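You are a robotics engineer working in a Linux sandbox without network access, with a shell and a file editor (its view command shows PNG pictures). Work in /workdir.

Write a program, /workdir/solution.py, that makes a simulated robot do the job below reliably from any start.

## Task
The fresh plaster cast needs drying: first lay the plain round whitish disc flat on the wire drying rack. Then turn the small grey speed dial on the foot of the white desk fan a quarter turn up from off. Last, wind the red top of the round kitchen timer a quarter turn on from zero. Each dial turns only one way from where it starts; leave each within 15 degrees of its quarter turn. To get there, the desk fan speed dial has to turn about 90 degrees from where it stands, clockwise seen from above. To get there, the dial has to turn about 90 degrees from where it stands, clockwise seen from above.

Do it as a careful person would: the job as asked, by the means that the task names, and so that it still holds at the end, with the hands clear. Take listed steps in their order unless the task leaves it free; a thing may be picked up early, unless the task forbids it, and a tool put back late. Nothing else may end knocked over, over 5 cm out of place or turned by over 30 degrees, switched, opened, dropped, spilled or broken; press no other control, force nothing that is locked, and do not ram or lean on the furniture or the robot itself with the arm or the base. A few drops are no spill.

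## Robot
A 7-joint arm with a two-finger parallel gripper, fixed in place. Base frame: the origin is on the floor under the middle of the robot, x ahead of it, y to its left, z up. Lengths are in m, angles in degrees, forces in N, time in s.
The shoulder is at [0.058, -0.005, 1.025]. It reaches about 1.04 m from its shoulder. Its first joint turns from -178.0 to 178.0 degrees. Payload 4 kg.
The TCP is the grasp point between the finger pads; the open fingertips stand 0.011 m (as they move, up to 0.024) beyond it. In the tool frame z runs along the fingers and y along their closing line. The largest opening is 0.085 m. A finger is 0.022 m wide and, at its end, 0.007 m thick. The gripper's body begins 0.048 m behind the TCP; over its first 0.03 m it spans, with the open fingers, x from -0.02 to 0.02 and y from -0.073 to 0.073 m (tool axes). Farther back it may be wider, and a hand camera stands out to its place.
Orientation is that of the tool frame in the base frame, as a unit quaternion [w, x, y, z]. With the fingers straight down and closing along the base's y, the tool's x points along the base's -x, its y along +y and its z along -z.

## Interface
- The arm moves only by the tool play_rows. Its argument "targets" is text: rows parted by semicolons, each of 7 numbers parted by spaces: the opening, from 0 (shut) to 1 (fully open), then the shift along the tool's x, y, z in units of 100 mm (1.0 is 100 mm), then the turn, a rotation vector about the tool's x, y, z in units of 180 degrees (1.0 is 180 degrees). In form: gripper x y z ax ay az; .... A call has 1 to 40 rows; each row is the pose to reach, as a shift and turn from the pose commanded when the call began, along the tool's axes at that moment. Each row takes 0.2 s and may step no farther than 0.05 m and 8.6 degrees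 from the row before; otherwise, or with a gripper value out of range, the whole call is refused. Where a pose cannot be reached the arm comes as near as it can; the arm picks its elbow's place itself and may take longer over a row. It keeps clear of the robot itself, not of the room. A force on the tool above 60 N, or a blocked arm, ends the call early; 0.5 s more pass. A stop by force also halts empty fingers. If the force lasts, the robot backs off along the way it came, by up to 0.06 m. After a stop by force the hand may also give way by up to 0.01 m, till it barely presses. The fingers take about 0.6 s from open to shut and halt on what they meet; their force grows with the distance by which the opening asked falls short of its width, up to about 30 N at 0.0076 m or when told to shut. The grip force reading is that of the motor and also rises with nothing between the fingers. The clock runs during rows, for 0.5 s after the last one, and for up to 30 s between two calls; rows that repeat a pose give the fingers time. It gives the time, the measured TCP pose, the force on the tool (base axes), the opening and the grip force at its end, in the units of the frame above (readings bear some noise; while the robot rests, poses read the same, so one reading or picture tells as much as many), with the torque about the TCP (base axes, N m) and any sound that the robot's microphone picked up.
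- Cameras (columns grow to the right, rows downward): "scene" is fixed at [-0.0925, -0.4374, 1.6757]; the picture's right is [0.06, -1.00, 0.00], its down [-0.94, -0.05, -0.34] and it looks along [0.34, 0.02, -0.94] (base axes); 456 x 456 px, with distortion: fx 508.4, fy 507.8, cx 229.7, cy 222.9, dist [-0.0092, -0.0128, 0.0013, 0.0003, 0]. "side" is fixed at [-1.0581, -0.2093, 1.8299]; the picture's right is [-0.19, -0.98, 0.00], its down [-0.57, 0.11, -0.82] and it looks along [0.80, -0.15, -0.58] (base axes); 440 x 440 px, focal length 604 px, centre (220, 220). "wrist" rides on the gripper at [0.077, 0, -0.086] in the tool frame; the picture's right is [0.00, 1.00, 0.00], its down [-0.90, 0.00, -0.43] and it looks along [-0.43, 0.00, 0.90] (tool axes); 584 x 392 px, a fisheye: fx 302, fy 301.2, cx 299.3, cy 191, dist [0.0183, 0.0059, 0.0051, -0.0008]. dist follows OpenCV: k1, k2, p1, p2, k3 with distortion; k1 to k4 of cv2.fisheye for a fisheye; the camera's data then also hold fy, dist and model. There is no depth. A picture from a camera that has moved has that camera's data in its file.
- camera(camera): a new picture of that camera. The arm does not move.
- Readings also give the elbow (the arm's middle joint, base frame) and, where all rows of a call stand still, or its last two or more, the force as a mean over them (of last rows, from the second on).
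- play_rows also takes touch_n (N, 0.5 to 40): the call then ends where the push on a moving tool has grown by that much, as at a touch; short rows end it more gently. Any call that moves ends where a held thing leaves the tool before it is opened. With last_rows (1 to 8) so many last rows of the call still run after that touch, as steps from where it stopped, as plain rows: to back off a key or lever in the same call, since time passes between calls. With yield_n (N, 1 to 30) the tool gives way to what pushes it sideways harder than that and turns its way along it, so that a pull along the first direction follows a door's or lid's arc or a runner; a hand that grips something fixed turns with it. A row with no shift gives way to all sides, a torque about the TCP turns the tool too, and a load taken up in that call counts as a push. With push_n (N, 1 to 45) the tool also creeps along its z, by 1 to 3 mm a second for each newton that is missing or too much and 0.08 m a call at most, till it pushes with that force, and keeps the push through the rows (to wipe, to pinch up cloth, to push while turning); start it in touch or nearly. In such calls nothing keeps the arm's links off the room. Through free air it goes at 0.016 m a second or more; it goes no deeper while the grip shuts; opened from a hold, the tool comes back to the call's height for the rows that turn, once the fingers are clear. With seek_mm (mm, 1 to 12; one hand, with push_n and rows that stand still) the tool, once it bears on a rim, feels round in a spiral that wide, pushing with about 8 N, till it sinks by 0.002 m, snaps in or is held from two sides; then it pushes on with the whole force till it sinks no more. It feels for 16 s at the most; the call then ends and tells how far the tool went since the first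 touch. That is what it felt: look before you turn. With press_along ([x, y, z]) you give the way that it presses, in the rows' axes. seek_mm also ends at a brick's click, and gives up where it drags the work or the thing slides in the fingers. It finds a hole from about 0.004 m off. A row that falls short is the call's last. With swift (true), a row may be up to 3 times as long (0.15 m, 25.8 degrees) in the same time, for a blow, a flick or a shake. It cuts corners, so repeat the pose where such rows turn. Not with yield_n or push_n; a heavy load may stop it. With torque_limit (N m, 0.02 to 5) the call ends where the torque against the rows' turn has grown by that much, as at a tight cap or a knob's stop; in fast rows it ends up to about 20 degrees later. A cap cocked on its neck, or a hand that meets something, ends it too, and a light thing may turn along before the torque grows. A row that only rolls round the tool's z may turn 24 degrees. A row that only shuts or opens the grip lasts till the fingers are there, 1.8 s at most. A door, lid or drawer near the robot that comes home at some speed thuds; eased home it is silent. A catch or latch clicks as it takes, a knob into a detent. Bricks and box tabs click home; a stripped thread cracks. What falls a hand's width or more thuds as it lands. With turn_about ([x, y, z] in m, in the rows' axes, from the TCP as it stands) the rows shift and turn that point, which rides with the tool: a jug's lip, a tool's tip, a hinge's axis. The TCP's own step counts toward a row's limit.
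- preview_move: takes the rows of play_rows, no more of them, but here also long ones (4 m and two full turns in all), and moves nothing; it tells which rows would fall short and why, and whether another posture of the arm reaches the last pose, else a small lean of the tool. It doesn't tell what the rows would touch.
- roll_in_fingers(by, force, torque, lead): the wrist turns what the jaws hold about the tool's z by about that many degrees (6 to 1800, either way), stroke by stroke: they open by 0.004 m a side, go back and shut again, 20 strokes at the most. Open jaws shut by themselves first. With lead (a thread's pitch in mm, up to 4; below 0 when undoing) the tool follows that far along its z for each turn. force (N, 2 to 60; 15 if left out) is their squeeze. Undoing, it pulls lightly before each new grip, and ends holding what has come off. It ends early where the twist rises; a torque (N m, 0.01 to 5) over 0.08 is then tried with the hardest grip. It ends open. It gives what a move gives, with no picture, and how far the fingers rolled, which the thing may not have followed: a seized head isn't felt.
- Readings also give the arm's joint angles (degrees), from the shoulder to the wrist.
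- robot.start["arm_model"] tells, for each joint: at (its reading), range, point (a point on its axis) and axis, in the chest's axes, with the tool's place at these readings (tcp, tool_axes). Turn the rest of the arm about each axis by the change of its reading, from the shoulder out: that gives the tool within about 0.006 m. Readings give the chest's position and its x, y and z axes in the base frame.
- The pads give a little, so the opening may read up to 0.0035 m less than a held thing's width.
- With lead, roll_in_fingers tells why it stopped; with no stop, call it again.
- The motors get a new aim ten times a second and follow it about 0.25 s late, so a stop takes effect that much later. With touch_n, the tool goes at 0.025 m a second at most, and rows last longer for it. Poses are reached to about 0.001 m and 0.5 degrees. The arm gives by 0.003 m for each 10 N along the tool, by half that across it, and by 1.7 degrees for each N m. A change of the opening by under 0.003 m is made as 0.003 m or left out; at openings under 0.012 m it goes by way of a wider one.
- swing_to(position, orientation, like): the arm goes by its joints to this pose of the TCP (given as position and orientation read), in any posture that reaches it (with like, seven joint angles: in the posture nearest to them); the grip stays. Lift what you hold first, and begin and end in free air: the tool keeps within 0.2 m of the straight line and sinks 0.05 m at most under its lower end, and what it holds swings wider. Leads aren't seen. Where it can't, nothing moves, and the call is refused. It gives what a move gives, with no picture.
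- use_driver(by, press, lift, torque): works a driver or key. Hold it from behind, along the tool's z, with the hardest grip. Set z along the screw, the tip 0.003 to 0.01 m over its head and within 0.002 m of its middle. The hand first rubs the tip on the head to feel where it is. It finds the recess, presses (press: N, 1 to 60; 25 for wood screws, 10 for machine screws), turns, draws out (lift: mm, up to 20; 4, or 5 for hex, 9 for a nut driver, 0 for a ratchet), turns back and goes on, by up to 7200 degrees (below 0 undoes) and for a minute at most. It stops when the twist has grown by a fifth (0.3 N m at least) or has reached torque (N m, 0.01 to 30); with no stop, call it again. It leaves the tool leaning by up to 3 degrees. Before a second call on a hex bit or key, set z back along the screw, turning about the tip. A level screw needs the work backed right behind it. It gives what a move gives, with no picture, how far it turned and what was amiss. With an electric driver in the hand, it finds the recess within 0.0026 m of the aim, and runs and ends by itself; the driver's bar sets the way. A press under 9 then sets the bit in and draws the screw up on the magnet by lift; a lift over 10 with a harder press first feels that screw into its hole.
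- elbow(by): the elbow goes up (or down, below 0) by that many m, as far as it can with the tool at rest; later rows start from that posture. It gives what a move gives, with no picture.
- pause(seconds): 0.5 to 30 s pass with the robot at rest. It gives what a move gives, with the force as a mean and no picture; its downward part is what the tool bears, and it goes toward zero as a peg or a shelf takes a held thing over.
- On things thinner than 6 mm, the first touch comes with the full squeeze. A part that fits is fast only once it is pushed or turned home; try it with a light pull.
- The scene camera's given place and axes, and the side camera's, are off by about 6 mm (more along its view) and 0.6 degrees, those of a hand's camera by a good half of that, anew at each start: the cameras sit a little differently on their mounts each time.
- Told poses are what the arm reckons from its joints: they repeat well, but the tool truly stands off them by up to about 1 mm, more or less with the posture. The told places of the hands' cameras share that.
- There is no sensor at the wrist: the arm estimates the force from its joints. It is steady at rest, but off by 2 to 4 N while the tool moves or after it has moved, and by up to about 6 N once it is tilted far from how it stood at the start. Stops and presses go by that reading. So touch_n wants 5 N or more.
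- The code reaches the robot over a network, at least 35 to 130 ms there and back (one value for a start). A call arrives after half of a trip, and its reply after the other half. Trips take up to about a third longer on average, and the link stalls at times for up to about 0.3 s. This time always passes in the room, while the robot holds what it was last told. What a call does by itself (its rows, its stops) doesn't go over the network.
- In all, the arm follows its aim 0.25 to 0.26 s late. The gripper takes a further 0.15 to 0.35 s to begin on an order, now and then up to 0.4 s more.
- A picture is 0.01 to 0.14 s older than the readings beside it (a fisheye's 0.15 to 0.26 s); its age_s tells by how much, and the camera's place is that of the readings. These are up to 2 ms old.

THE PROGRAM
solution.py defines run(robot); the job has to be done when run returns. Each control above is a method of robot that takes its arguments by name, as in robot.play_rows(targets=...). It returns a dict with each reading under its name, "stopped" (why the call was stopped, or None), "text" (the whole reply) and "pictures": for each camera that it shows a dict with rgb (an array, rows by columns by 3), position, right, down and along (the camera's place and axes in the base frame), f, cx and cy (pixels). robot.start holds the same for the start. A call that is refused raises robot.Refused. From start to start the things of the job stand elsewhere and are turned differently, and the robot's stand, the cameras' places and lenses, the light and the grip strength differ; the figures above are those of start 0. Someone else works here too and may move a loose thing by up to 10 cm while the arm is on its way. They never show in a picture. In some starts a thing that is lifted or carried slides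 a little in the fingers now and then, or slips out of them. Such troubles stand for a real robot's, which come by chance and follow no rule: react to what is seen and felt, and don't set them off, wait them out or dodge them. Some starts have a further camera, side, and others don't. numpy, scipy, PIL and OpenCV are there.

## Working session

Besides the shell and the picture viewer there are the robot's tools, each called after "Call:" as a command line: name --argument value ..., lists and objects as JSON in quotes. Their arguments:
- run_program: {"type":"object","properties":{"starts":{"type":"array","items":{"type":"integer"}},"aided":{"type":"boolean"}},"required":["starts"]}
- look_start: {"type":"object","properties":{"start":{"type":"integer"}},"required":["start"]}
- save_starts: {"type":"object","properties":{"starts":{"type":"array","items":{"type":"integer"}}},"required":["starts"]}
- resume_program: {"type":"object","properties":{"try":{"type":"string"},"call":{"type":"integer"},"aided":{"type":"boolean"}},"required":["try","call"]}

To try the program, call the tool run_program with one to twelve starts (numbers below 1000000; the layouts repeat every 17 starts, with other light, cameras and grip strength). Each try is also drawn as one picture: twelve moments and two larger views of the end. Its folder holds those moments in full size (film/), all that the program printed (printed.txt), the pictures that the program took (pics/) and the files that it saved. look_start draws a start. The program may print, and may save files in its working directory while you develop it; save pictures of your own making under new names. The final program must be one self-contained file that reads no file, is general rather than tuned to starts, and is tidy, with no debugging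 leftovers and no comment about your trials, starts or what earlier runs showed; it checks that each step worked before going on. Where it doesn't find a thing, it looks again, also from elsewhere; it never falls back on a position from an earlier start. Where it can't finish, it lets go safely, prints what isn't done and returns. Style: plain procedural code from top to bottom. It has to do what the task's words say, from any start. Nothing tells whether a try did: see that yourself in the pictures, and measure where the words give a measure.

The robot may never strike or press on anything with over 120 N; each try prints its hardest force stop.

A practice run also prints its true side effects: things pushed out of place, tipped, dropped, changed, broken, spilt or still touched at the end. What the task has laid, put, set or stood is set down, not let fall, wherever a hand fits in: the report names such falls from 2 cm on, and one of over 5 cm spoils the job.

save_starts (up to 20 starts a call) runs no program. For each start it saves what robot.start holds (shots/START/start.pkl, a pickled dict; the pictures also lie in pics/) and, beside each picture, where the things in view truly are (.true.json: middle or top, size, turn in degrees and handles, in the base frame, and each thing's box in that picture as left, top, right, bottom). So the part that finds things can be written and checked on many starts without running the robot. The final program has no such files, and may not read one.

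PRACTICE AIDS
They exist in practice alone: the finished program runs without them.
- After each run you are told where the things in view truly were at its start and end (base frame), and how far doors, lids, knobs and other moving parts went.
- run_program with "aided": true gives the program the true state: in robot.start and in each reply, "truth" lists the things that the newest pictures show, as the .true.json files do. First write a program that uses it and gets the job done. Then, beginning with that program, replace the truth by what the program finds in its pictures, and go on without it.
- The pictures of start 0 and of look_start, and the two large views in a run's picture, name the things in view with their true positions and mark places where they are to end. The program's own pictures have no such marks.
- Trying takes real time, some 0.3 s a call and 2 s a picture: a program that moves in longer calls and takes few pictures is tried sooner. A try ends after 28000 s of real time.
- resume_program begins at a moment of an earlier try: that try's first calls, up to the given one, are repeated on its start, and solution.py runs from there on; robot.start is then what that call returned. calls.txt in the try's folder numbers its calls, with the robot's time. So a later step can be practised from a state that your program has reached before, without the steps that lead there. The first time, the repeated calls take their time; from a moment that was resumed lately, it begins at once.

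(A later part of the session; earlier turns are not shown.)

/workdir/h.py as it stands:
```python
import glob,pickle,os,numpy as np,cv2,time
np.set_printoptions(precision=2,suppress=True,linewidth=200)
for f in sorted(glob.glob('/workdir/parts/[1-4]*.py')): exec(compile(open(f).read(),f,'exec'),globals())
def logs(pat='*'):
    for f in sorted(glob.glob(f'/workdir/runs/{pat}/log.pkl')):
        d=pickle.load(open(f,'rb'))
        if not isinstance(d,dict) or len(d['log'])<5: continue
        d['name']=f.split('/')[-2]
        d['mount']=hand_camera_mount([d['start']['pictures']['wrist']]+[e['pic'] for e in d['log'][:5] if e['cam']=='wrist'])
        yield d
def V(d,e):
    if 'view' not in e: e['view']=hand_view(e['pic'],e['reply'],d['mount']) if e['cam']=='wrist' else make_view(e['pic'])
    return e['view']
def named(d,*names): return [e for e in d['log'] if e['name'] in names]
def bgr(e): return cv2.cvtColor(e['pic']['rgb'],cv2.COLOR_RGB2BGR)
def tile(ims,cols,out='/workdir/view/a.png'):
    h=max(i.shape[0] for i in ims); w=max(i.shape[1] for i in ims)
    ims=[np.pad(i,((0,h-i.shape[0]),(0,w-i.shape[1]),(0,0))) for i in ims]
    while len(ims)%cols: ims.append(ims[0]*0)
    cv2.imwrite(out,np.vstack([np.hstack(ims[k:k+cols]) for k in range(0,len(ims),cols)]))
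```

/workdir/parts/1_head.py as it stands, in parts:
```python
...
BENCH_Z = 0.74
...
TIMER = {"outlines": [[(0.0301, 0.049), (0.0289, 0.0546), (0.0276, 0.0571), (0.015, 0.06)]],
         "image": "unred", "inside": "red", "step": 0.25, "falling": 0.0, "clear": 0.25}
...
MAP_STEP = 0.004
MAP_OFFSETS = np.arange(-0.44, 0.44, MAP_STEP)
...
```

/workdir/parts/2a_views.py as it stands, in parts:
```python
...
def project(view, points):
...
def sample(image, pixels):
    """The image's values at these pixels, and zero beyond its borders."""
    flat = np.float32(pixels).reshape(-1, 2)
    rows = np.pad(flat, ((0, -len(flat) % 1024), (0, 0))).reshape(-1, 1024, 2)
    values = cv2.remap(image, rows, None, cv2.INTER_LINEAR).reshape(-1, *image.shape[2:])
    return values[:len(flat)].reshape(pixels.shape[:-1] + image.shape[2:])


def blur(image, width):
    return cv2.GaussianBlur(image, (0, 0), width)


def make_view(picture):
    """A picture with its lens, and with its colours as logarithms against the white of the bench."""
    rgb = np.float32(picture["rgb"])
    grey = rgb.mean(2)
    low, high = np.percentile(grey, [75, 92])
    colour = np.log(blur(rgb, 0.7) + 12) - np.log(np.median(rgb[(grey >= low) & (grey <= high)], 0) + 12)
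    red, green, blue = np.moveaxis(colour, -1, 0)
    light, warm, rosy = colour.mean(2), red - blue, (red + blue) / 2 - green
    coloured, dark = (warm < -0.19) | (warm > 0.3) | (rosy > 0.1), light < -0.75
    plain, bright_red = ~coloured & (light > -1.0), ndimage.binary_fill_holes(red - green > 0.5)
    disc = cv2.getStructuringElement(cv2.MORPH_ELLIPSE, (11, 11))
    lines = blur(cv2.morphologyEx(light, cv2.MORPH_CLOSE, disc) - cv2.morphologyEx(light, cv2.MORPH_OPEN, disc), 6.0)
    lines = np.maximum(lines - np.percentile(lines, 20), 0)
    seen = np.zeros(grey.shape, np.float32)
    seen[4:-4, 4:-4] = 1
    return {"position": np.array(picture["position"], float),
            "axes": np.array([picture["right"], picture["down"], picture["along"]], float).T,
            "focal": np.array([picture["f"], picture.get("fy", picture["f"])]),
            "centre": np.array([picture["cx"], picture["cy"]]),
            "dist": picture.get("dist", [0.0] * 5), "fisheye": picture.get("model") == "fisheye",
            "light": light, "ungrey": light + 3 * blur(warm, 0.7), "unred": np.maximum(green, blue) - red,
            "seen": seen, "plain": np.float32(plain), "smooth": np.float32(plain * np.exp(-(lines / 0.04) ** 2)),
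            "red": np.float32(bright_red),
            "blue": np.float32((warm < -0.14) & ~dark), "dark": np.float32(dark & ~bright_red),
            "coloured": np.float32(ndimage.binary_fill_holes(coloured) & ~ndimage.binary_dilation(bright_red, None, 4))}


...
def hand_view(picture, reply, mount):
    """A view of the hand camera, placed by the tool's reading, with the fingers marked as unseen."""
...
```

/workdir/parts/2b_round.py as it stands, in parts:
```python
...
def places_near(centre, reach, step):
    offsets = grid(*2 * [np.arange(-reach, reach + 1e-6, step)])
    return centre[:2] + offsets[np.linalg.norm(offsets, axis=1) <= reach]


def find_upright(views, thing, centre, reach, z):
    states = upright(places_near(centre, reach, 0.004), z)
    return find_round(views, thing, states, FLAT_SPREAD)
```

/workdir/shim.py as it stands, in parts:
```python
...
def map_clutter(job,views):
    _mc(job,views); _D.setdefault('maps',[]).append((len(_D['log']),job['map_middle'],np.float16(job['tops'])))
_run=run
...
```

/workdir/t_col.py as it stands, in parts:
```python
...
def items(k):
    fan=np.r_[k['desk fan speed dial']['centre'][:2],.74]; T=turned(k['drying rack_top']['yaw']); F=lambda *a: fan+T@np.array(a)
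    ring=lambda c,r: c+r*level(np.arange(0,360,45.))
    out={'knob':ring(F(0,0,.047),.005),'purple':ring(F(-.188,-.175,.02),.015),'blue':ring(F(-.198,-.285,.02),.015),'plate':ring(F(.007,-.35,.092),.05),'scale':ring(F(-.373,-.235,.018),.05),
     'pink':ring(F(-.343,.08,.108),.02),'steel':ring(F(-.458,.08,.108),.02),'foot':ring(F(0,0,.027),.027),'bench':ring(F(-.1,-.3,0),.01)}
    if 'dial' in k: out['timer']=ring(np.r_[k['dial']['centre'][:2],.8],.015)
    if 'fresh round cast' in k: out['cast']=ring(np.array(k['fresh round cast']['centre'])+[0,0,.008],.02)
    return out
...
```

View /workdir/view/a.png

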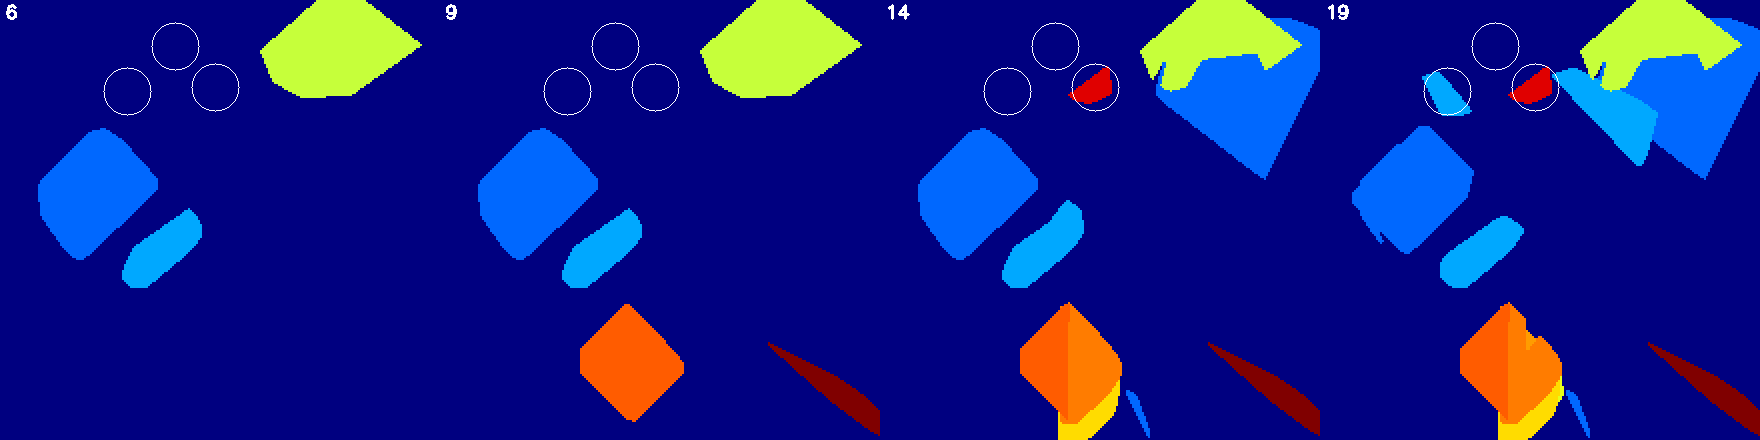

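View /workdir/view/b.png

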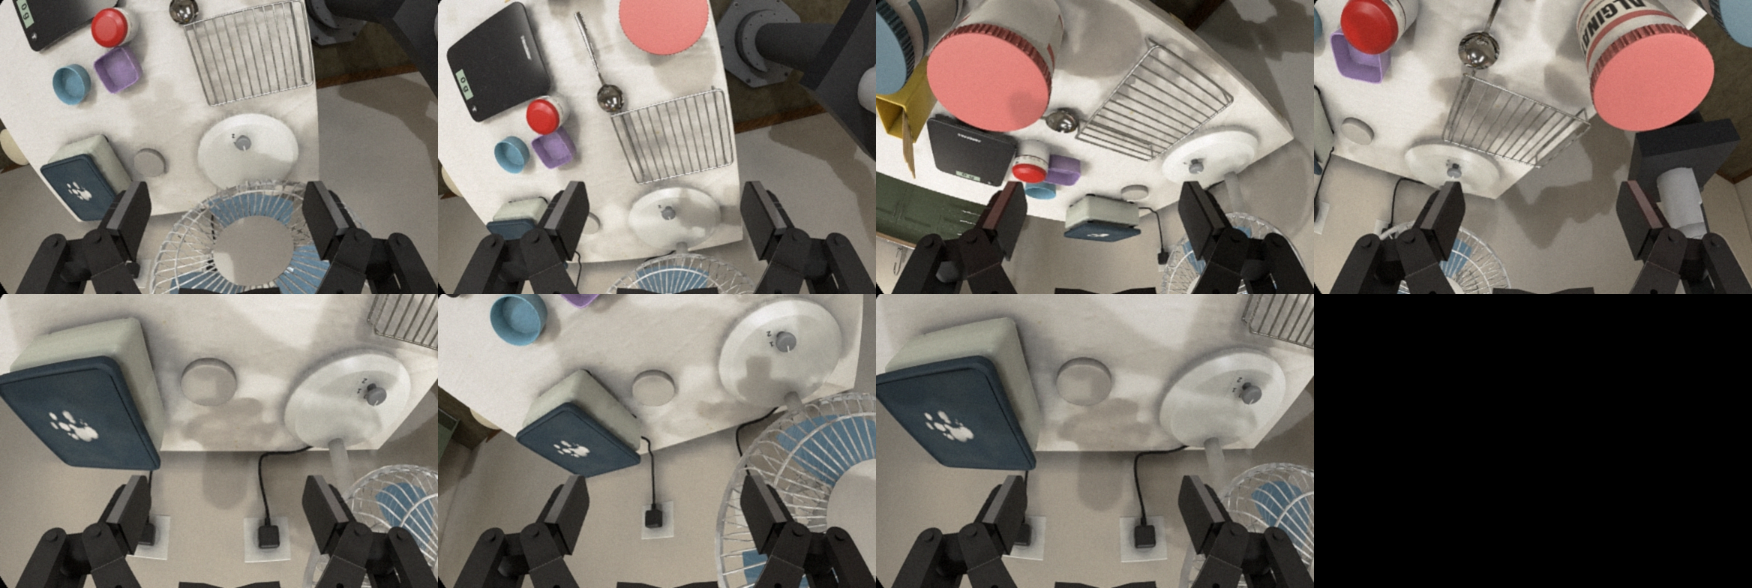

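```bash
cd /workdir && cat > t_lid.py <<'E'
from h import *
rows=[]
for d in logs('0[12]*'):
    if int(d['name'][:3])<13: continue
    out={}
    for e in d['log']:
        if e['cam']!='wrist' or e['name']!='survey': continue
        v=V(d,e); rgb=np.float32(e['pic']['rgb']); grey=rgb.mean(2); lo,hi=np.percentile(grey,[75,92])
        col=np.log(blur(rgb,0.7)+12)-np.log(np.median(rgb[(grey>=lo)&(grey<=hi)],0)+12)
        rg=col[...,0]-col[...,1]
        for nm,z,r in(('alginate jar lid',.852,.04),('dial',.80,.022)):
            t=e['known'].get(nm)
            if not t: continue
            P=np.c_[places_near(np.array(t['centre']),r,.004),np.full(len(places_near(np.zeros(2),r,.004)),z)]
            px=project(v,P); ok=sample(v['seen'],px)>.99
            if ok.mean()>.5: out.setdefault(nm,[]).append(np.percentile(sample(rg,px)[ok],[10,50,90]))
    t=next((e['known']['alginate jar lid'] for e in d['log'] if 'alginate jar lid' in e['known']),None)
    hs=[]
    if t and d.get('maps'):
        for n,mid,tops in d['maps']:
            c=np.int32(((places_near(np.array(t['centre']),.04,.008)-mid[:2])-MAP_OFFSETS[0])/MAP_STEP)
            hs.append(round(float((tops[c[:,0],c[:,1]]>.09).mean()),1))
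    print(d['name'],{k:np.median(x,0) for k,x in out.items()},hs)
E
python t_lid.py 2>&1 | sed 's/array//g'
```

```text
013_start6 {'dial': ([0.9 , 1.15, 1.19]), 'alginate jar lid': ([0.45, 0.47, 0.48])} [0.0, 0.3, 0.3]
013_start9 {'dial': ([0.97, 1.21, 1.23])} [0.0, 0.0, 0.0]
014_start12 {'alginate jar lid': ([0.45, 0.46, 0.47]), 'dial': ([0.97, 1.1 , 1.15])} [1.0, 1.0, 1.0, 1.0, 1.0, 1.0, 1.0]
014_start13 {'alginate jar lid': ([0.43, 0.45, 0.47]), 'dial': ([1.04, 1.13, 1.15])} [1.0, 1.0, 1.0, 1.0]
014_start14 {'alginate jar lid': ([0.44, 0.46, 0.48]), 'dial': ([0.73, 1.12, 1.16])} [1.0, 1.0, 1.0]
014_start6 {'alginate jar lid': ([0.41, 0.44, 0.46]), 'dial': ([0.84, 1.11, 1.15])} [1.0, 1.0, 1.0, 1.0, 1.0]
014_start7 {'alginate jar lid': ([0.39, 0.42, 0.44]), 'dial': ([0.83, 1.07, 1.13])} [1.0, 1.0, 1.0, 1.0]
014_start9 {'dial': ([0.96, 1.17, 1.2 ]), 'alginate jar lid': ([0.38, 0.41, 0.44])} [1.0, 1.0, 0.6, 0.6]
015_start11 {'alginate jar lid': ([0.4 , 0.43, 0.45]), 'dial': ([0.96, 1.1 , 1.15])} [1.0, 1.0, 1.0, 1.0, 1.0]
015_start12 {'alginate jar lid': ([0.46, 0.47, 0.48]), 'dial': ([0.92, 1.1 , 1.14])} [1.0, 1.0, 1.0, 1.0, 1.0, 1.0]
015_start13 {'alginate jar lid': ([0.42, 0.44, 0.45]), 'dial': ([1.04, 1.11, 1.14])} [1.0, 1.0, 1.0, 1.0]
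015_start14 {'dial': ([0.71, 1.09, 1.12]), 'alginate jar lid': ([0.43, 0.49, 0.5 ])} [1.0, 1.0, 1.0, 1.0]
015_start5 {'alginate jar lid': ([0.39, 0.41, 0.42]), 'dial': ([0.97, 1.14, 1.17])} [1.0, 1.0, 1.0, 1.0]
015_start9 {'alginate jar lid': ([0.37, 0.4 , 0.43]), 'dial': ([1.01, 1.18, 1.22])} [1.0, 1.0, 1.0, 1.0, 1.0]
016_start17 {'dial': ([0.87, 1.07, 1.13]), 'alginate jar lid': ([0.43, 0.45, 0.46])} [1.0, 1.0, 1.0, 1.0]
016_start18 {'alginate jar lid': ([0.4 , 0.43, 0.45]), 'dial': ([0.89, 1.12, 1.18])} [1.0, 1.0, 1.0, 1.0, 1.0, 1.0]
016_start19 {'alginate jar lid': ([0.44, 0.46, 0.47]), 'dial': ([0.88, 1.1 , 1.15])} [1.0, 1.0, 1.0, 1.0, 1.0]
016_start20 {'dial': ([0.86, 1.13, 1.19]), 'alginate jar lid': ([0.4 , 0.41, 0.43])} [0.9, 0.9, 0.9, 1.0, 1.0]
016_start21 {'alginate jar lid': ([0.44, 0.46, 0.47]), 'dial': ([0.91, 1.1 , 1.14])} [1.0, 1.0, 1.0, 1.0]
016_start23 {'alginate jar lid': ([0.39, 0.43, 0.45]), 'dial': ([0.96, 1.16, 1.2 ])} [1.0, 1.0, 1.0, 1.0]
016_start24 {'alginate jar lid': ([0.43, 0.46, 0.47]), 'dial': ([0.86, 1.08, 1.13])} [1.0, 1.0, 1.0, 1.0, 1.0]
016_start25 {'alginate jar lid': ([0.43, 0.45, 0.46]), 'dial': ([0.87, 1.09, 1.14])} [1.0, 1.0, 1.0, 1.0, 1.0]
016_start27 {'alginate jar lid': ([0.41, 0.44, 0.45]), 'dial': ([0.88, 1.12, 1.17])} [1.0, 1.0, 1.0, 1.0]
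016_start32 {'alginate jar lid': ([0.42, 0.44, 0.47]), 'dial': ([0.94, 1.15, 1.17])} [1.0, 1.0, 1.0, 1.0]
016_start33 {'alginate jar lid': ([0.44, 0.45, 0.47]), 'dial': ([0.98, 1.12, 1.17])} [1.0, 1.0, 1.0, 1.0, 1.0, 1.0, 1.0, 1.0, 1.0, 1.0, 1.0]
017_start19 {'alginate jar lid': ([0.43, 0.46, 0.47]), 'dial': ([0.98, 1.15, 1.17])} [1.0, 1.0, 1.0, 1.0, 1.0, 1.0]
017_start23 {'dial': ([0.98, 1.12, 1.18]), 'alginate jar lid': ([0.42, 0.46, 0.47])} [1.0, 1.0, 1.0, 1.0, 1.0]
017_start26 {'alginate jar lid': ([0.44, 0.45, 0.46]), 'dial': ([0.91, 1.08, 1.14])} [1.0, 1.0, 1.0, 1.0, 1.0]
017_start30 {'alginate jar lid': ([0.37, 0.38, 0.39]), 'dial': ([1.04, 1.12, 1.14])} [1.0, 1.0, 1.0, 1.0, 1.0]
018_start131 {'alginate jar lid': ([0.43, 0.44, 0.46]), 'dial': ([0.79, 1.11, 1.15])} [1.0, 1.0, 1.0, 1.0]
018_start132 {'alginate jar lid': ([0.38, 0.41, 0.44]), 'dial': ([1.03, 1.12, 1.15])} [0.9, 0.9, 1.0, 1.0]
018_start133 {'alginate jar lid': ([0.41, 0.43, 0.45]), 'dial': ([1.02, 1.16, 1.19])} [1.0, 1.0, 1.0, 1.0]
018_start135 {'alginate jar lid': ([0.41, 0.43, 0.45]), 'dial': ([0.92, 1.1 , 1.15])} [1.0, 1.0, 1.0, 1.0]
018_start142 {'alginate jar lid': ([0.42, 0.44, 0.46]), 'dial': ([0.94, 1.09, 1.15])} [1.0, 1.0, 1.0, 1.0]
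018_start143 {'alginate jar lid': ([0.42, 0.45, 0.47]), 'dial': ([1.03, 1.12, 1.15])} [1.0, 1.0, 1.0, 1.0, 1.0]
018_start145 {'alginate jar lid': ([0.41, 0.43, 0.45]), 'dial': ([0.97, 1.11, 1.16])} [1.0, 1.0, 1.0, 1.0]
018_start147 {'alginate jar lid': ([0.42, 0.43, 0.45]), 'dial': ([0.84, 1.09, 1.14])} [1.0, 1.0, 1.0, 0.9]
018_start148 {'alginate jar lid': ([0.4 , 0.42, 0.45]), 'dial': ([0.92, 1.1 , 1.16])} [1.0, 1.0, 1.0, 1.0]
018_start149 {'alginate jar lid': ([0.41, 0.42, 0.44]), 'dial': ([1.  , 1.09, 1.12])} [1.0, 1.0, 1.0, 1.0]
018_start150 {'alginate jar lid': ([0.44, 0.46, 0.47]), 'dial': ([0.92, 1.16, 1.2 ])} [0.0, 0.0, 1.0, 1.0]
018_start152 {'alginate jar lid': ([0.38, 0.4 , 0.41]), 'dial': ([0.88, 1.08, 1.13])} [1.0, 1.0, 1.0, 1.0]
020_start1009 {'alginate jar lid': ([0.41, 0.44, 0.46]), 'dial': ([0.93, 1.12, 1.16])} [0.0, 0.0, 0.6, 0.6]
```

```bash
cd /workdir && cat > t_lid2.py <<'E'
import sys
from h import *
import multiprocessing as mp
src=open('/workdir/parts/2a_views.py').read()+open('/workdir/parts/1_head.py').read()
def one(f):
    d=next(logs(f)); res=[]
    for thr in (0.5,0.7,0.8,0.9):
        s=open('/workdir/parts/2a_views.py').read() if 'def make_view' in open('/workdir/parts/2a_views.py').read() else open('/workdir/parts/1_head.py').read()
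        import re
        s=s[s.index('def make_view'):]; s=s[:s.index('\n\n\n')] if '\n\n\n' in s else s
        exec(re.sub(r'red - green > [0-9.]+',f'red - green > {thr}',s),globals())
        job={'map_middle':d['maps'][0][1],'tops':0.0}; cov=[]; tim=[]; ts=[]
        lid=next((e['known']['alginate jar lid'] for e in d['log'] if 'alginate jar lid' in e['known']),None)
        for n,mid,_ in d['maps'][:6]:
            es=d['log'][n-3:n]; vs=[hand_view(e['pic'],e['reply'],d['mount']) for e in es]
            map_clutter(job,vs); tops=job['tops']
            def at(t,r):
                c=np.int32(((places_near(np.array(t['centre']),r,.004)-mid[:2])-MAP_OFFSETS[0])/MAP_STEP+.5); return tops[c[:,0],c[:,1]]
            lid=es[-1]['known'].get('alginate jar lid',lid)
            if lid: cov.append(round(float((at(lid,.044)>.09).mean()),1))
            t=es[-1]['known'].get('dial')
            if t:
                tim.append(int(1000*at(t,.02).max())); ts.append(round(float(find_upright(vs,TIMER,np.array(t['centre']),.008,BENCH_Z)[1]),2))
        res.append(f'{thr}: {cov[:3]} {max(tim)} {ts[-1]}')
    return d['name']+' | '+' | '.join(res)
fs=[f.split('/')[-2] for f in sorted(glob.glob('/workdir/runs/0[12]*/log.pkl')) if int(f.split('/')[-2][:3])>=14]
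cv2.setNumThreads(1)
with mp.Pool(min(8,os.cpu_count())) as p:
    for r in p.imap(one,fs): print(r,flush=True)
E
nproc; time OMP_NUM_THREADS=1 python t_lid2.py
```

```text
2
014_start12 | 0.5: [1.0, 1.0, 1.0] 0 0.55 | 0.7: [1.0, 1.0, 1.0] 0 0.55 | 0.8: [1.0, 1.0, 1.0] 0 0.55 | 0.9: [1.0, 1.0, 1.0] 0 0.55
014_start13 | 0.5: [0.0, 0.0, 0.7] 0 0.64 | 0.7: [0.0, 0.0, 0.7] 0 0.64 | 0.8: [0.0, 0.0, 0.7] 0 0.64 | 0.9: [0.0, 0.0, 0.7] 0 0.64
014_start14 | 0.5: [0.0, 0.0, 1.0] 0 0.21 | 0.7: [0.0, 0.0, 1.0] 0 0.21 | 0.8: [0.0, 0.0, 1.0] 0 0.21 | 0.9: [0.0, 0.0, 1.0] 0 0.21
014_start6 | 0.5: [1.0, 1.0, 1.0] 0 0.66 | 0.7: [1.0, 1.0, 1.0] 0 0.66 | 0.8: [1.0, 1.0, 1.0] 0 0.66 | 0.9: [1.0, 1.0, 1.0] 0 0.66
014_start7 | 0.5: [1.0, 1.0, 1.0] 0 0.62 | 0.7: [1.0, 1.0, 1.0] 0 0.62 | 0.8: [1.0, 1.0, 1.0] 0 0.62 | 0.9: [1.0, 1.0, 1.0] 0 0.62
014_start9 | 0.5: [1.0, 1.0, 0.6] 0 0.65 | 0.7: [1.0, 1.0, 0.6] 0 0.65 | 0.8: [1.0, 1.0, 0.6] 0 0.65 | 0.9: [1.0, 1.0, 0.6] 0 0.65
015_start11 | 0.5: [1.0, 1.0, 1.0] 0 0.65 | 0.7: [1.0, 1.0, 1.0] 0 0.65 | 0.8: [1.0, 1.0, 1.0] 0 0.65 | 0.9: [1.0, 1.0, 1.0] 0 0.65
015_start12 | 0.5: [1.0, 1.0, 1.0] 0 0.64 | 0.7: [1.0, 1.0, 1.0] 0 0.64 | 0.8: [1.0, 1.0, 1.0] 0 0.64 | 0.9: [1.0, 1.0, 1.0] 0 0.64
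015_start13 | 0.5: [0.0, 0.0, 0.5] 0 0.63 | 0.7: [0.0, 0.0, 0.5] 0 0.63 | 0.8: [0.0, 0.0, 0.5] 0 0.63 | 0.9: [0.0, 0.0, 0.5] 0 0.63
015_start14 | 0.5: [0.0, 0.9, 0.9] 0 0.65 | 0.7: [0.0, 0.9, 0.9] 0 0.65 | 0.8: [0.0, 0.9, 0.9] 0 0.65 | 0.9: [0.0, 0.9, 0.9] 0 0.65
015_start5 | 0.5: [1.0, 1.0, 1.0] 0 0.64 | 0.7: [1.0, 1.0, 1.0] 0 0.64 | 0.8: [1.0, 1.0, 1.0] 0 0.64 | 0.9: [1.0, 1.0, 1.0] 0 0.64
015_start9 | 0.5: [1.0, 1.0, 1.0] 0 0.65 | 0.7: [1.0, 1.0, 1.0] 0 0.65 | 0.8: [1.0, 1.0, 1.0] 0 0.65 | 0.9: [1.0, 1.0, 1.0] 0 0.65
016_start17 | 0.5: [1.0, 1.0, 1.0] 0 0.63 | 0.7: [1.0, 1.0, 1.0] 0 0.63 | 0.8: [1.0, 1.0, 1.0] 0 0.63 | 0.9: [1.0, 1.0, 1.0] 0 0.63
016_start18 | 0.5: [1.0, 1.0, 1.0] 0 0.63 | 0.7: [1.0, 1.0, 1.0] 0 0.63 | 0.8: [1.0, 1.0, 1.0] 0 0.63 | 0.9: [1.0, 1.0, 1.0] 0 0.63
016_start19 | 0.5: [1.0, 1.0, 1.0] 0 0.63 | 0.7: [1.0, 1.0, 1.0] 0 0.63 | 0.8: [1.0, 1.0, 1.0] 0 0.63 | 0.9: [1.0, 1.0, 1.0] 0 0.63
016_start20 | 0.5: [0.9, 0.9, 0.9] 0 0.62 | 0.7: [0.9, 0.9, 0.9] 0 0.62 | 0.8: [0.9, 0.9, 0.9] 0 0.62 | 0.9: [0.9, 0.9, 0.9] 0 0.62
016_start21 | 0.5: [0.0, 0.0, 0.6] 0 0.63 | 0.7: [0.0, 0.0, 0.6] 0 0.63 | 0.8: [0.0, 0.0, 0.6] 0 0.63 | 0.9: [0.0, 0.0, 0.6] 0 0.63
016_start23 | 0.5: [1.0, 1.0, 1.0] 0 0.63 | 0.7: [1.0, 1.0, 1.0] 0 0.63 | 0.8: [1.0, 1.0, 1.0] 0 0.63 | 0.9: [1.0, 1.0, 1.0] 0 0.63
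016_start24 | 0.5: [0.0, 0.0, 0.0] 0 0.63 | 0.7: [0.0, 0.0, 0.0] 0 0.63 | 0.8: [0.0, 0.0, 0.0] 0 0.63 | 0.9: [0.0, 0.0, 0.0] 0 0.63
016_start25 | 0.5: [1.0, 1.0, 1.0] 130 0.62 | 0.7: [1.0, 1.0, 1.0] 130 0.62 | 0.8: [1.0, 1.0, 1.0] 130 0.62 | 0.9: [1.0, 1.0, 1.0] 130 0.62
016_start27 | 0.5: [1.0, 1.0, 1.0] 0 0.65 | 0.7: [1.0, 1.0, 1.0] 0 0.65 | 0.8: [1.0, 1.0, 1.0] 0 0.65 | 0.9: [1.0, 1.0, 1.0] 0 0.65
016_start32 | 0.5: [1.0, 1.0, 1.0] 0 0.66 | 0.7: [1.0, 1.0, 1.0] 0 0.66 | 0.8: [1.0, 1.0, 1.0] 0 0.66 | 0.9: [1.0, 1.0, 1.0] 0 0.66
016_start33 | 0.5: [1.0, 1.0, 1.0] 0 0.59 | 0.7: [1.0, 1.0, 1.0] 0 0.59 | 0.8: [1.0, 1.0, 1.0] 0 0.59 | 0.9: [1.0, 1.0, 1.0] 0 0.59
017_start19 | 0.5: [1.0, 1.0, 1.0] 0 0.64 | 0.7: [1.0, 1.0, 1.0] 0 0.64 | 0.8: [1.0, 1.0, 1.0] 0 0.64 | 0.9: [1.0, 1.0, 1.0] 0 0.64
017_start23 | 0.5: [0.9, 0.9, 0.9] 0 0.63 | 0.7: [0.9, 0.9, 0.9] 0 0.63 | 0.8: [0.9, 0.9, 0.9] 0 0.63 | 0.9: [0.9, 0.9, 0.9] 0 0.63
017_start26 | 0.5: [1.0, 1.0, 1.0] 0 0.64 | 0.7: [1.0, 1.0, 1.0] 0 0.64 | 0.8: [1.0, 1.0, 1.0] 0 0.64 | 0.9: [1.0, 1.0, 1.0] 0 0.64
017_start30 | 0.5: [1.0, 1.0, 1.0] 0 0.64 | 0.7: [1.0, 1.0, 1.0] 0 0.64 | 0.8: [1.0, 1.0, 1.0] 0 0.64 | 0.9: [1.0, 1.0, 1.0] 0 0.64
018_start131 | 0.5: [1.0, 1.0, 1.0] 102 0.61 | 0.7: [1.0, 1.0, 1.0] 102 0.61 | 0.8: [1.0, 1.0, 1.0] 102 0.61 | 0.9: [1.0, 1.0, 1.0] 102 0.61
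018_start132 | 0.5: [1.0, 1.0, 1.0] 106 0.63 | 0.7: [1.0, 1.0, 1.0] 106 0.63 | 0.8: [1.0, 1.0, 1.0] 106 0.63 | 0.9: [1.0, 1.0, 1.0] 106 0.63
018_start133 | 0.5: [1.0, 1.0, 1.0] 0 0.65 | 0.7: [1.0, 1.0, 1.0] 0 0.65 | 0.8: [1.0, 1.0, 1.0] 0 0.65 | 0.9: [1.0, 1.0, 1.0] 0 0.65
018_start135 | 0.5: [1.0, 1.0, 1.0] 0 0.63 | 0.7: [1.0, 1.0, 1.0] 0 0.63 | 0.8: [1.0, 1.0, 1.0] 0 0.63 | 0.9: [1.0, 1.0, 1.0] 0 0.63
018_start142 | 0.5: [1.0, 1.0, 1.0] 0 0.64 | 0.7: [1.0, 1.0, 1.0] 0 0.64 | 0.8: [1.0, 1.0, 1.0] 0 0.64 | 0.9: [1.0, 1.0, 1.0] 0 0.64
018_start143 | 0.5: [1.0, 1.0, 1.0] 0 0.65 | 0.7: [1.0, 1.0, 1.0] 0 0.65 | 0.8: [1.0, 1.0, 1.0] 0 0.65 | 0.9: [1.0, 1.0, 1.0] 0 0.65
018_start145 | 0.5: [1.0, 1.0, 1.0] 0 0.64 | 0.7: [1.0, 1.0, 1.0] 0 0.64 | 0.8: [1.0, 1.0, 1.0] 0 0.64 | 0.9: [1.0, 1.0, 1.0] 0 0.64
018_start147 | 0.5: [1.0, 1.0, 1.0] 0 0.63 | 0.7: [1.0, 1.0, 1.0] 0 0.63 | 0.8: [1.0, 1.0, 1.0] 0 0.63 | 0.9: [1.0, 1.0, 1.0] 0 0.63
018_start148 | 0.5: [1.0, 1.0, 1.0] 0 0.63 | 0.7: [1.0, 1.0, 1.0] 0 0.63 | 0.8: [1.0, 1.0, 1.0] 0 0.63 | 0.9: [1.0, 1.0, 1.0] 0 0.63
018_start149 | 0.5: [1.0, 1.0, 1.0] 0 0.64 | 0.7: [1.0, 1.0, 1.0] 0 0.64 | 0.8: [1.0, 1.0, 1.0] 0 0.64 | 0.9: [1.0, 1.0, 1.0] 0 0.64
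018_start150 | 0.5: [0.0, 0.0, 1.0] 0 0.65 | 0.7: [0.0, 0.0, 1.0] 0 0.65 | 0.8: [0.0, 0.0, 1.0] 0 0.65 | 0.9: [0.0, 0.0, 1.0] 0 0.65
018_start152 | 0.5: [0.9, 0.9, 1.0] 0 0.64 | 0.7: [0.9, 0.9, 1.0] 0 0.64 | 0.8: [0.9, 0.9, 1.0] 0 0.64 | 0.9: [0.9, 0.9, 1.0] 0 0.64
020_start1009 | 0.5: [0.0, 0.0, 0.5] 0 0.65 | 0.7: [0.0, 0.0, 0.5] 0 0.65 | 0.8: [0.0, 0.0, 0.5] 0 0.65 | 0.9: [0.0, 0.0, 0.5] 0 0.65
real	3m15.878s
user	6m10.407s
sys	0m13.664s
```

```bash
cd /workdir && cat > t_lid3.py <<'E'
import sys
from h import *
ims=[]
for run in sys.argv[1:]:
    d=next(logs(run)); n=d['maps'][0][0]
    for e in d['log'][n-3:n]:
        v=V(d,e); im=bgr(e).copy()
        for key,c in(('coloured',(0,255,0)),('red',(255,0,255)),('seen',(255,255,0))):
            cs,_=cv2.findContours(np.uint8(v[key]),cv2.RETR_LIST,cv2.CHAIN_APPROX_NONE); cv2.drawContours(im,cs,-1,c,2 if key!='seen' else 1)
        cv2.putText(im,run,(5,380),0,.7,(0,255,255),2)
        ims.append(cv2.resize(im,None,fx=.8,fy=.8,interpolation=cv2.INTER_AREA))
tile(ims,3)
E
python t_lid3.py 020_start1009 018_start150 016_start24 016_start21
```

```text
(no output)
```

View /workdir/view/a.png

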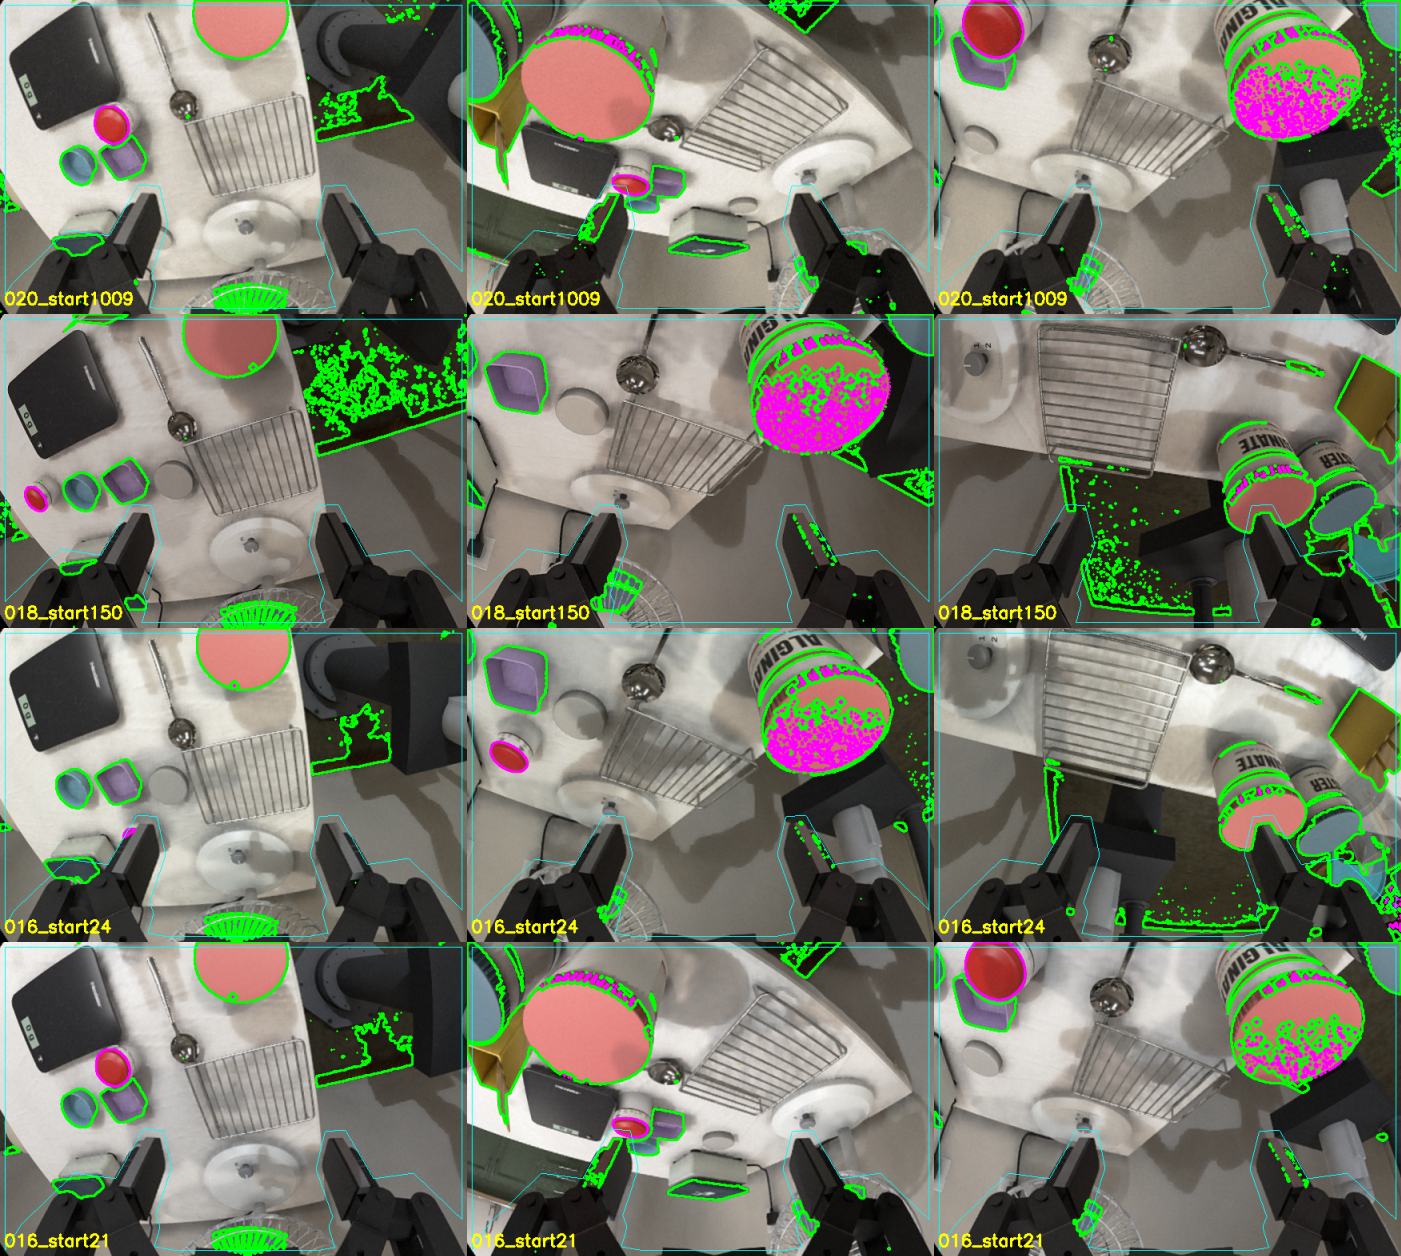

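```bash
cd /workdir && sed -i "s/exec(re.sub(r'red - green > \[0-9.\]+',f'red - green > {thr}',s),globals())/import h; exec(re.sub(r'red - green > [0-9.]+',f'red - green > {thr}',s),h.__dict__)/; s/for thr in (0.5,0.7,0.8,0.9)/for thr in (0.6,0.7,0.8)/; s/{max(tim)} {ts\[-1\]}/{max(tim)} {ts}/" t_lid2.py && grep -n "exec\|thr in" t_lid2.py && time OMP_NUM_THREADS=1 python t_lid2.py | sed 's/, /,/g; s/1\.0/1/g; s/0\././g'
```

```text
7:    for thr in (0.6,0.7,0.8):
11:        import h; exec(re.sub(r'red - green > [0-9.]+',f'red - green > {thr}',s),h.__dict__)
014_start12 | .6: [1,1,1] 0 [.51,.63,.62,.6,.63,.55] | .7: [1,1,1] 0 [.5,.63,.62,.6,.63,.55] | .8: [1,1,1] 0 [.45,.63,.62,.6,.63,.55]
014_start13 | .6: [1,1,1] 0 [.43,.65,.43,.64] | .7: [1,1,1] 0 [.43,.65,.43,.64] | .8: [1,1,1] 0 [.43,.65,.43,.64]
014_start14 | .6: [1,1,1] 0 [.49,.47,.21] | .7: [1,1,1] 0 [.49,.47,.21] | .8: [1,1,1] 0 [.49,.47,.21]
014_start6 | .6: [1,1,1] 0 [.64,.0,.36,.57,.66] | .7: [1,1,1] 0 [.64,.0,.36,.57,.66] | .8: [1,1,1] 0 [.64,.0,.36,.57,.66]
014_start7 | .6: [1,1,1] 0 [.57,.6,.57,.62] | .7: [1,1,1] 0 [.57,.6,.57,.62] | .8: [1,1,1] 0 [.57,.6,.57,.62]
014_start9 | .6: [1,1,.6] 0 [.63,.23,.59,.65] | .7: [1,1,.6] 0 [.63,.23,.59,.65] | .8: [1,1,.6] 0 [.63,.1,.59,.65]
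015_start11 | .6: [1,1,1] 0 [.65,.0,.62,.49,.65] | .7: [1,1,1] 0 [.65,.0,.62,.49,.65] | .8: [1,1,1] 0 [.65,.0,.62,.49,.48]
015_start12 | .6: [1,1,1] 0 [.52,.61,.6,.52,.46,.64] | .7: [1,1,1] 0 [.51,.61,.6,.52,.46,.64] | .8: [1,1,1] 0 [.5,.61,.6,.52,.46,.64]
015_start13 | .6: [1,1,1] 0 [.46,.65,.46,.63] | .7: [1,1,1] 0 [.46,.65,.46,.63] | .8: [1,1,1] 0 [.46,.65,.46,.63]
015_start14 | .6: [1,1,1] 0 [.61,.43,.47,.65] | .7: [1,1,1] 0 [.61,.43,.47,.65] | .8: [1,1,1] 0 [.61,.42,.47,.65]
015_start5 | .6: [1,1,1] 0 [.64,.08,.62,.51] | .7: [1,1,1] 0 [.64,.08,.62,.5] | .8: [1,1,1] 0 [.64,.08,.62,.5]
015_start9 | .6: [1,1,1] 0 [.65,.0,.47,.46,.65] | .7: [1,1,1] 0 [.65,.0,.47,.46,.65] | .8: [1,1,1] 0 [.65,.0,.47,.46,.65]
016_start17 | .6: [1,1,1] 0 [.58,.12,.05,.63] | .7: [1,1,1] 0 [.58,.12,.01,.63] | .8: [1,1,1] 0 [.58,.02,.01,.46]
016_start18 | .6: [1,1,1] 0 [.64,.15,.48,.33,.5,.63] | .7: [1,1,1] 0 [.64,.15,.48,.33,.49,.49] | .8: [1,1,1] 0 [.64,.01,.48,.21,.47,.48]
016_start19 | .6: [1,1,1] 0 [.62,.47,.58,.62,.63] | .7: [1,1,1] 0 [.62,.47,.58,.62,.47] | .8: [1,1,1] 0 [.62,.47,.58,.62,.46]
016_start20 | .6: [1,1,1] 0 [.63,.46,.46,.58,.62] | .7: [1,1,1] 0 [.63,.46,.46,.58,.62] | .8: [1,1,1] 0 [.63,.46,.46,.5,.47]
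016_start21 | .6: [1,1,1] 0 [.62,.41,.47,.63] | .7: [1,1,1] 0 [.62,.41,.47,.63] | .8: [1,1,1] 0 [.62,.41,.47,.63]
016_start23 | .6: [1,1,1] 0 [.63,.0,.48,.63] | .7: [1,1,1] 0 [.63,.0,.48,.48] | .8: [1,1,1] 0 [.63,.0,.46,.48]
016_start24 | .6: [1,1,1] 0 [.46,.6,.61,.59,.63] | .7: [1,1,1] 0 [.46,.6,.61,.59,.63] | .8: [1,1,1] 0 [.46,.6,.61,.59,.63]
016_start25 | .6: [1,1,1] 130 [.64,.48,.6,.13,.62] | .7: [1,1,1] 130 [.64,.48,.6,.07,.62] | .8: [1,1,1] 130 [.64,.48,.47,.07,.62]
016_start27 | .6: [1,1,1] 0 [.65,.27,.48,.65] | .7: [1,1,1] 0 [.65,.27,.48,.65] | .8: [1,1,1] 0 [.65,.25,.48,.65]
016_start32 | .6: [1,1,1] 0 [.64,.48,.6,.66] | .7: [1,1,1] 0 [.64,.47,.6,.66] | .8: [1,1,1] 0 [.64,.47,.6,.66]
016_start33 | .6: [1,1,1] 0 [.46,.6,.62,.59,.51,.59] | .7: [1,1,1] 0 [.46,.6,.62,.59,.51,.59] | .8: [1,1,1] 0 [.46,.6,.62,.58,.51,.58]
017_start19 | .6: [1,1,1] 0 [.62,.47,.0,.46,.63,.64] | .7: [1,1,1] 0 [.62,.47,.0,.46,.63,.64] | .8: [1,1,1] 0 [.62,.47,.0,.46,.47,.47]
017_start23 | .6: [1,1,1] 0 [.62,.0,.47,.14,.63] | .7: [1,1,1] 0 [.62,.0,.47,.14,.48] | .8: [1,1,1] 0 [.62,.0,.47,.14,.47]
017_start26 | .6: [1,1,1] 0 [.64,.0,.47,.14,.64] | .7: [1,1,1] 0 [.64,.0,.47,.14,.64] | .8: [1,1,1] 0 [.64,.0,.47,.14,.64]
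017_start30 | .6: [1,1,1] 0 [.4,.64,.64,.0,.64] | .7: [1,1,1] 0 [.38,.64,.64,.0,.64] | .8: [1,1,1] 0 [.36,.64,.64,.0,.64]
018_start131 | .6: [1,1,1] 102 [.56,.6,.57,.61] | .7: [1,1,1] 102 [.56,.6,.57,.61] | .8: [1,1,1] 102 [.56,.6,.57,.61]
018_start132 | .6: [1,1,1] 106 [.53,.63,.45,.63] | .7: [1,1,1] 106 [.53,.63,.45,.63] | .8: [1,1,1] 0 [.47,.63,.45,.63]
018_start133 | .6: [1,1,1] 0 [.48,.43,.46,.65] | .7: [1,1,1] 0 [.48,.42,.46,.65] | .8: [1,1,1] 0 [.48,.4,.46,.65]
018_start135 | .6: [1,1,1] 0 [.48,.6,.53,.63] | .7: [1,1,1] 0 [.48,.6,.52,.63] | .8: [1,1,1] 0 [.48,.6,.52,.63]
018_start142 | .6: [1,1,1] 0 [.64,.0,.53,.64] | .7: [1,1,1] 0 [.64,.0,.49,.64] | .8: [1,1,1] 0 [.64,.0,.43,.64]
018_start143 | .6: [1,1,1] 0 [.47,.61,.62,.59,.65] | .7: [1,1,1] 0 [.47,.61,.62,.59,.65] | .8: [1,1,1] 0 [.47,.61,.62,.52,.65]
018_start145 | .6: [1,1,1] 0 [.61,.23,.45,.64] | .7: [1,1,1] 0 [.61,.03,.45,.64] | .8: [1,1,1] 0 [.61,.02,.45,.64]
018_start147 | .6: [1,1,1] 0 [.63,.28,.48,.49] | .7: [1,1,1] 0 [.63,.28,.48,.49] | .8: [1,1,1] 0 [.63,.08,.48,.48]
018_start148 | .6: [1,1,1] 0 [.52,.63,.59,.63] | .7: [1,1,1] 0 [.52,.63,.59,.63] | .8: [1,1,1] 0 [.52,.63,.59,.63]
018_start149 | .6: [1,1,1] 0 [.45,.65,.46,.64] | .7: [1,1,1] 0 [.45,.65,.46,.64] | .8: [1,1,1] 0 [.45,.65,.46,.64]
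018_start150 | .6: [1,1,1] 0 [.5,.49,.48,.65] | .7: [1,1,1] 0 [.5,.49,.48,.65] | .8: [1,1,1] 0 [.5,.49,.48,.65]
018_start152 | .6: [.9,.9,1] 0 [.59,.61,.45,.64] | .7: [.9,.9,1] 0 [.59,.61,.45,.64] | .8: [.9,.9,1] 0 [.53,.61,.45,.64]
020_start1009 | .6: [1,1,1] 0 [.62,.0,.6,.65] | .7: [1,1,1] 0 [.62,.0,.6,.65] | .8: [1,1,1] 0 [.62,.0,.6,.65]
real	2m46.577s
user	5m12.139s
sys	0m11.116s
```

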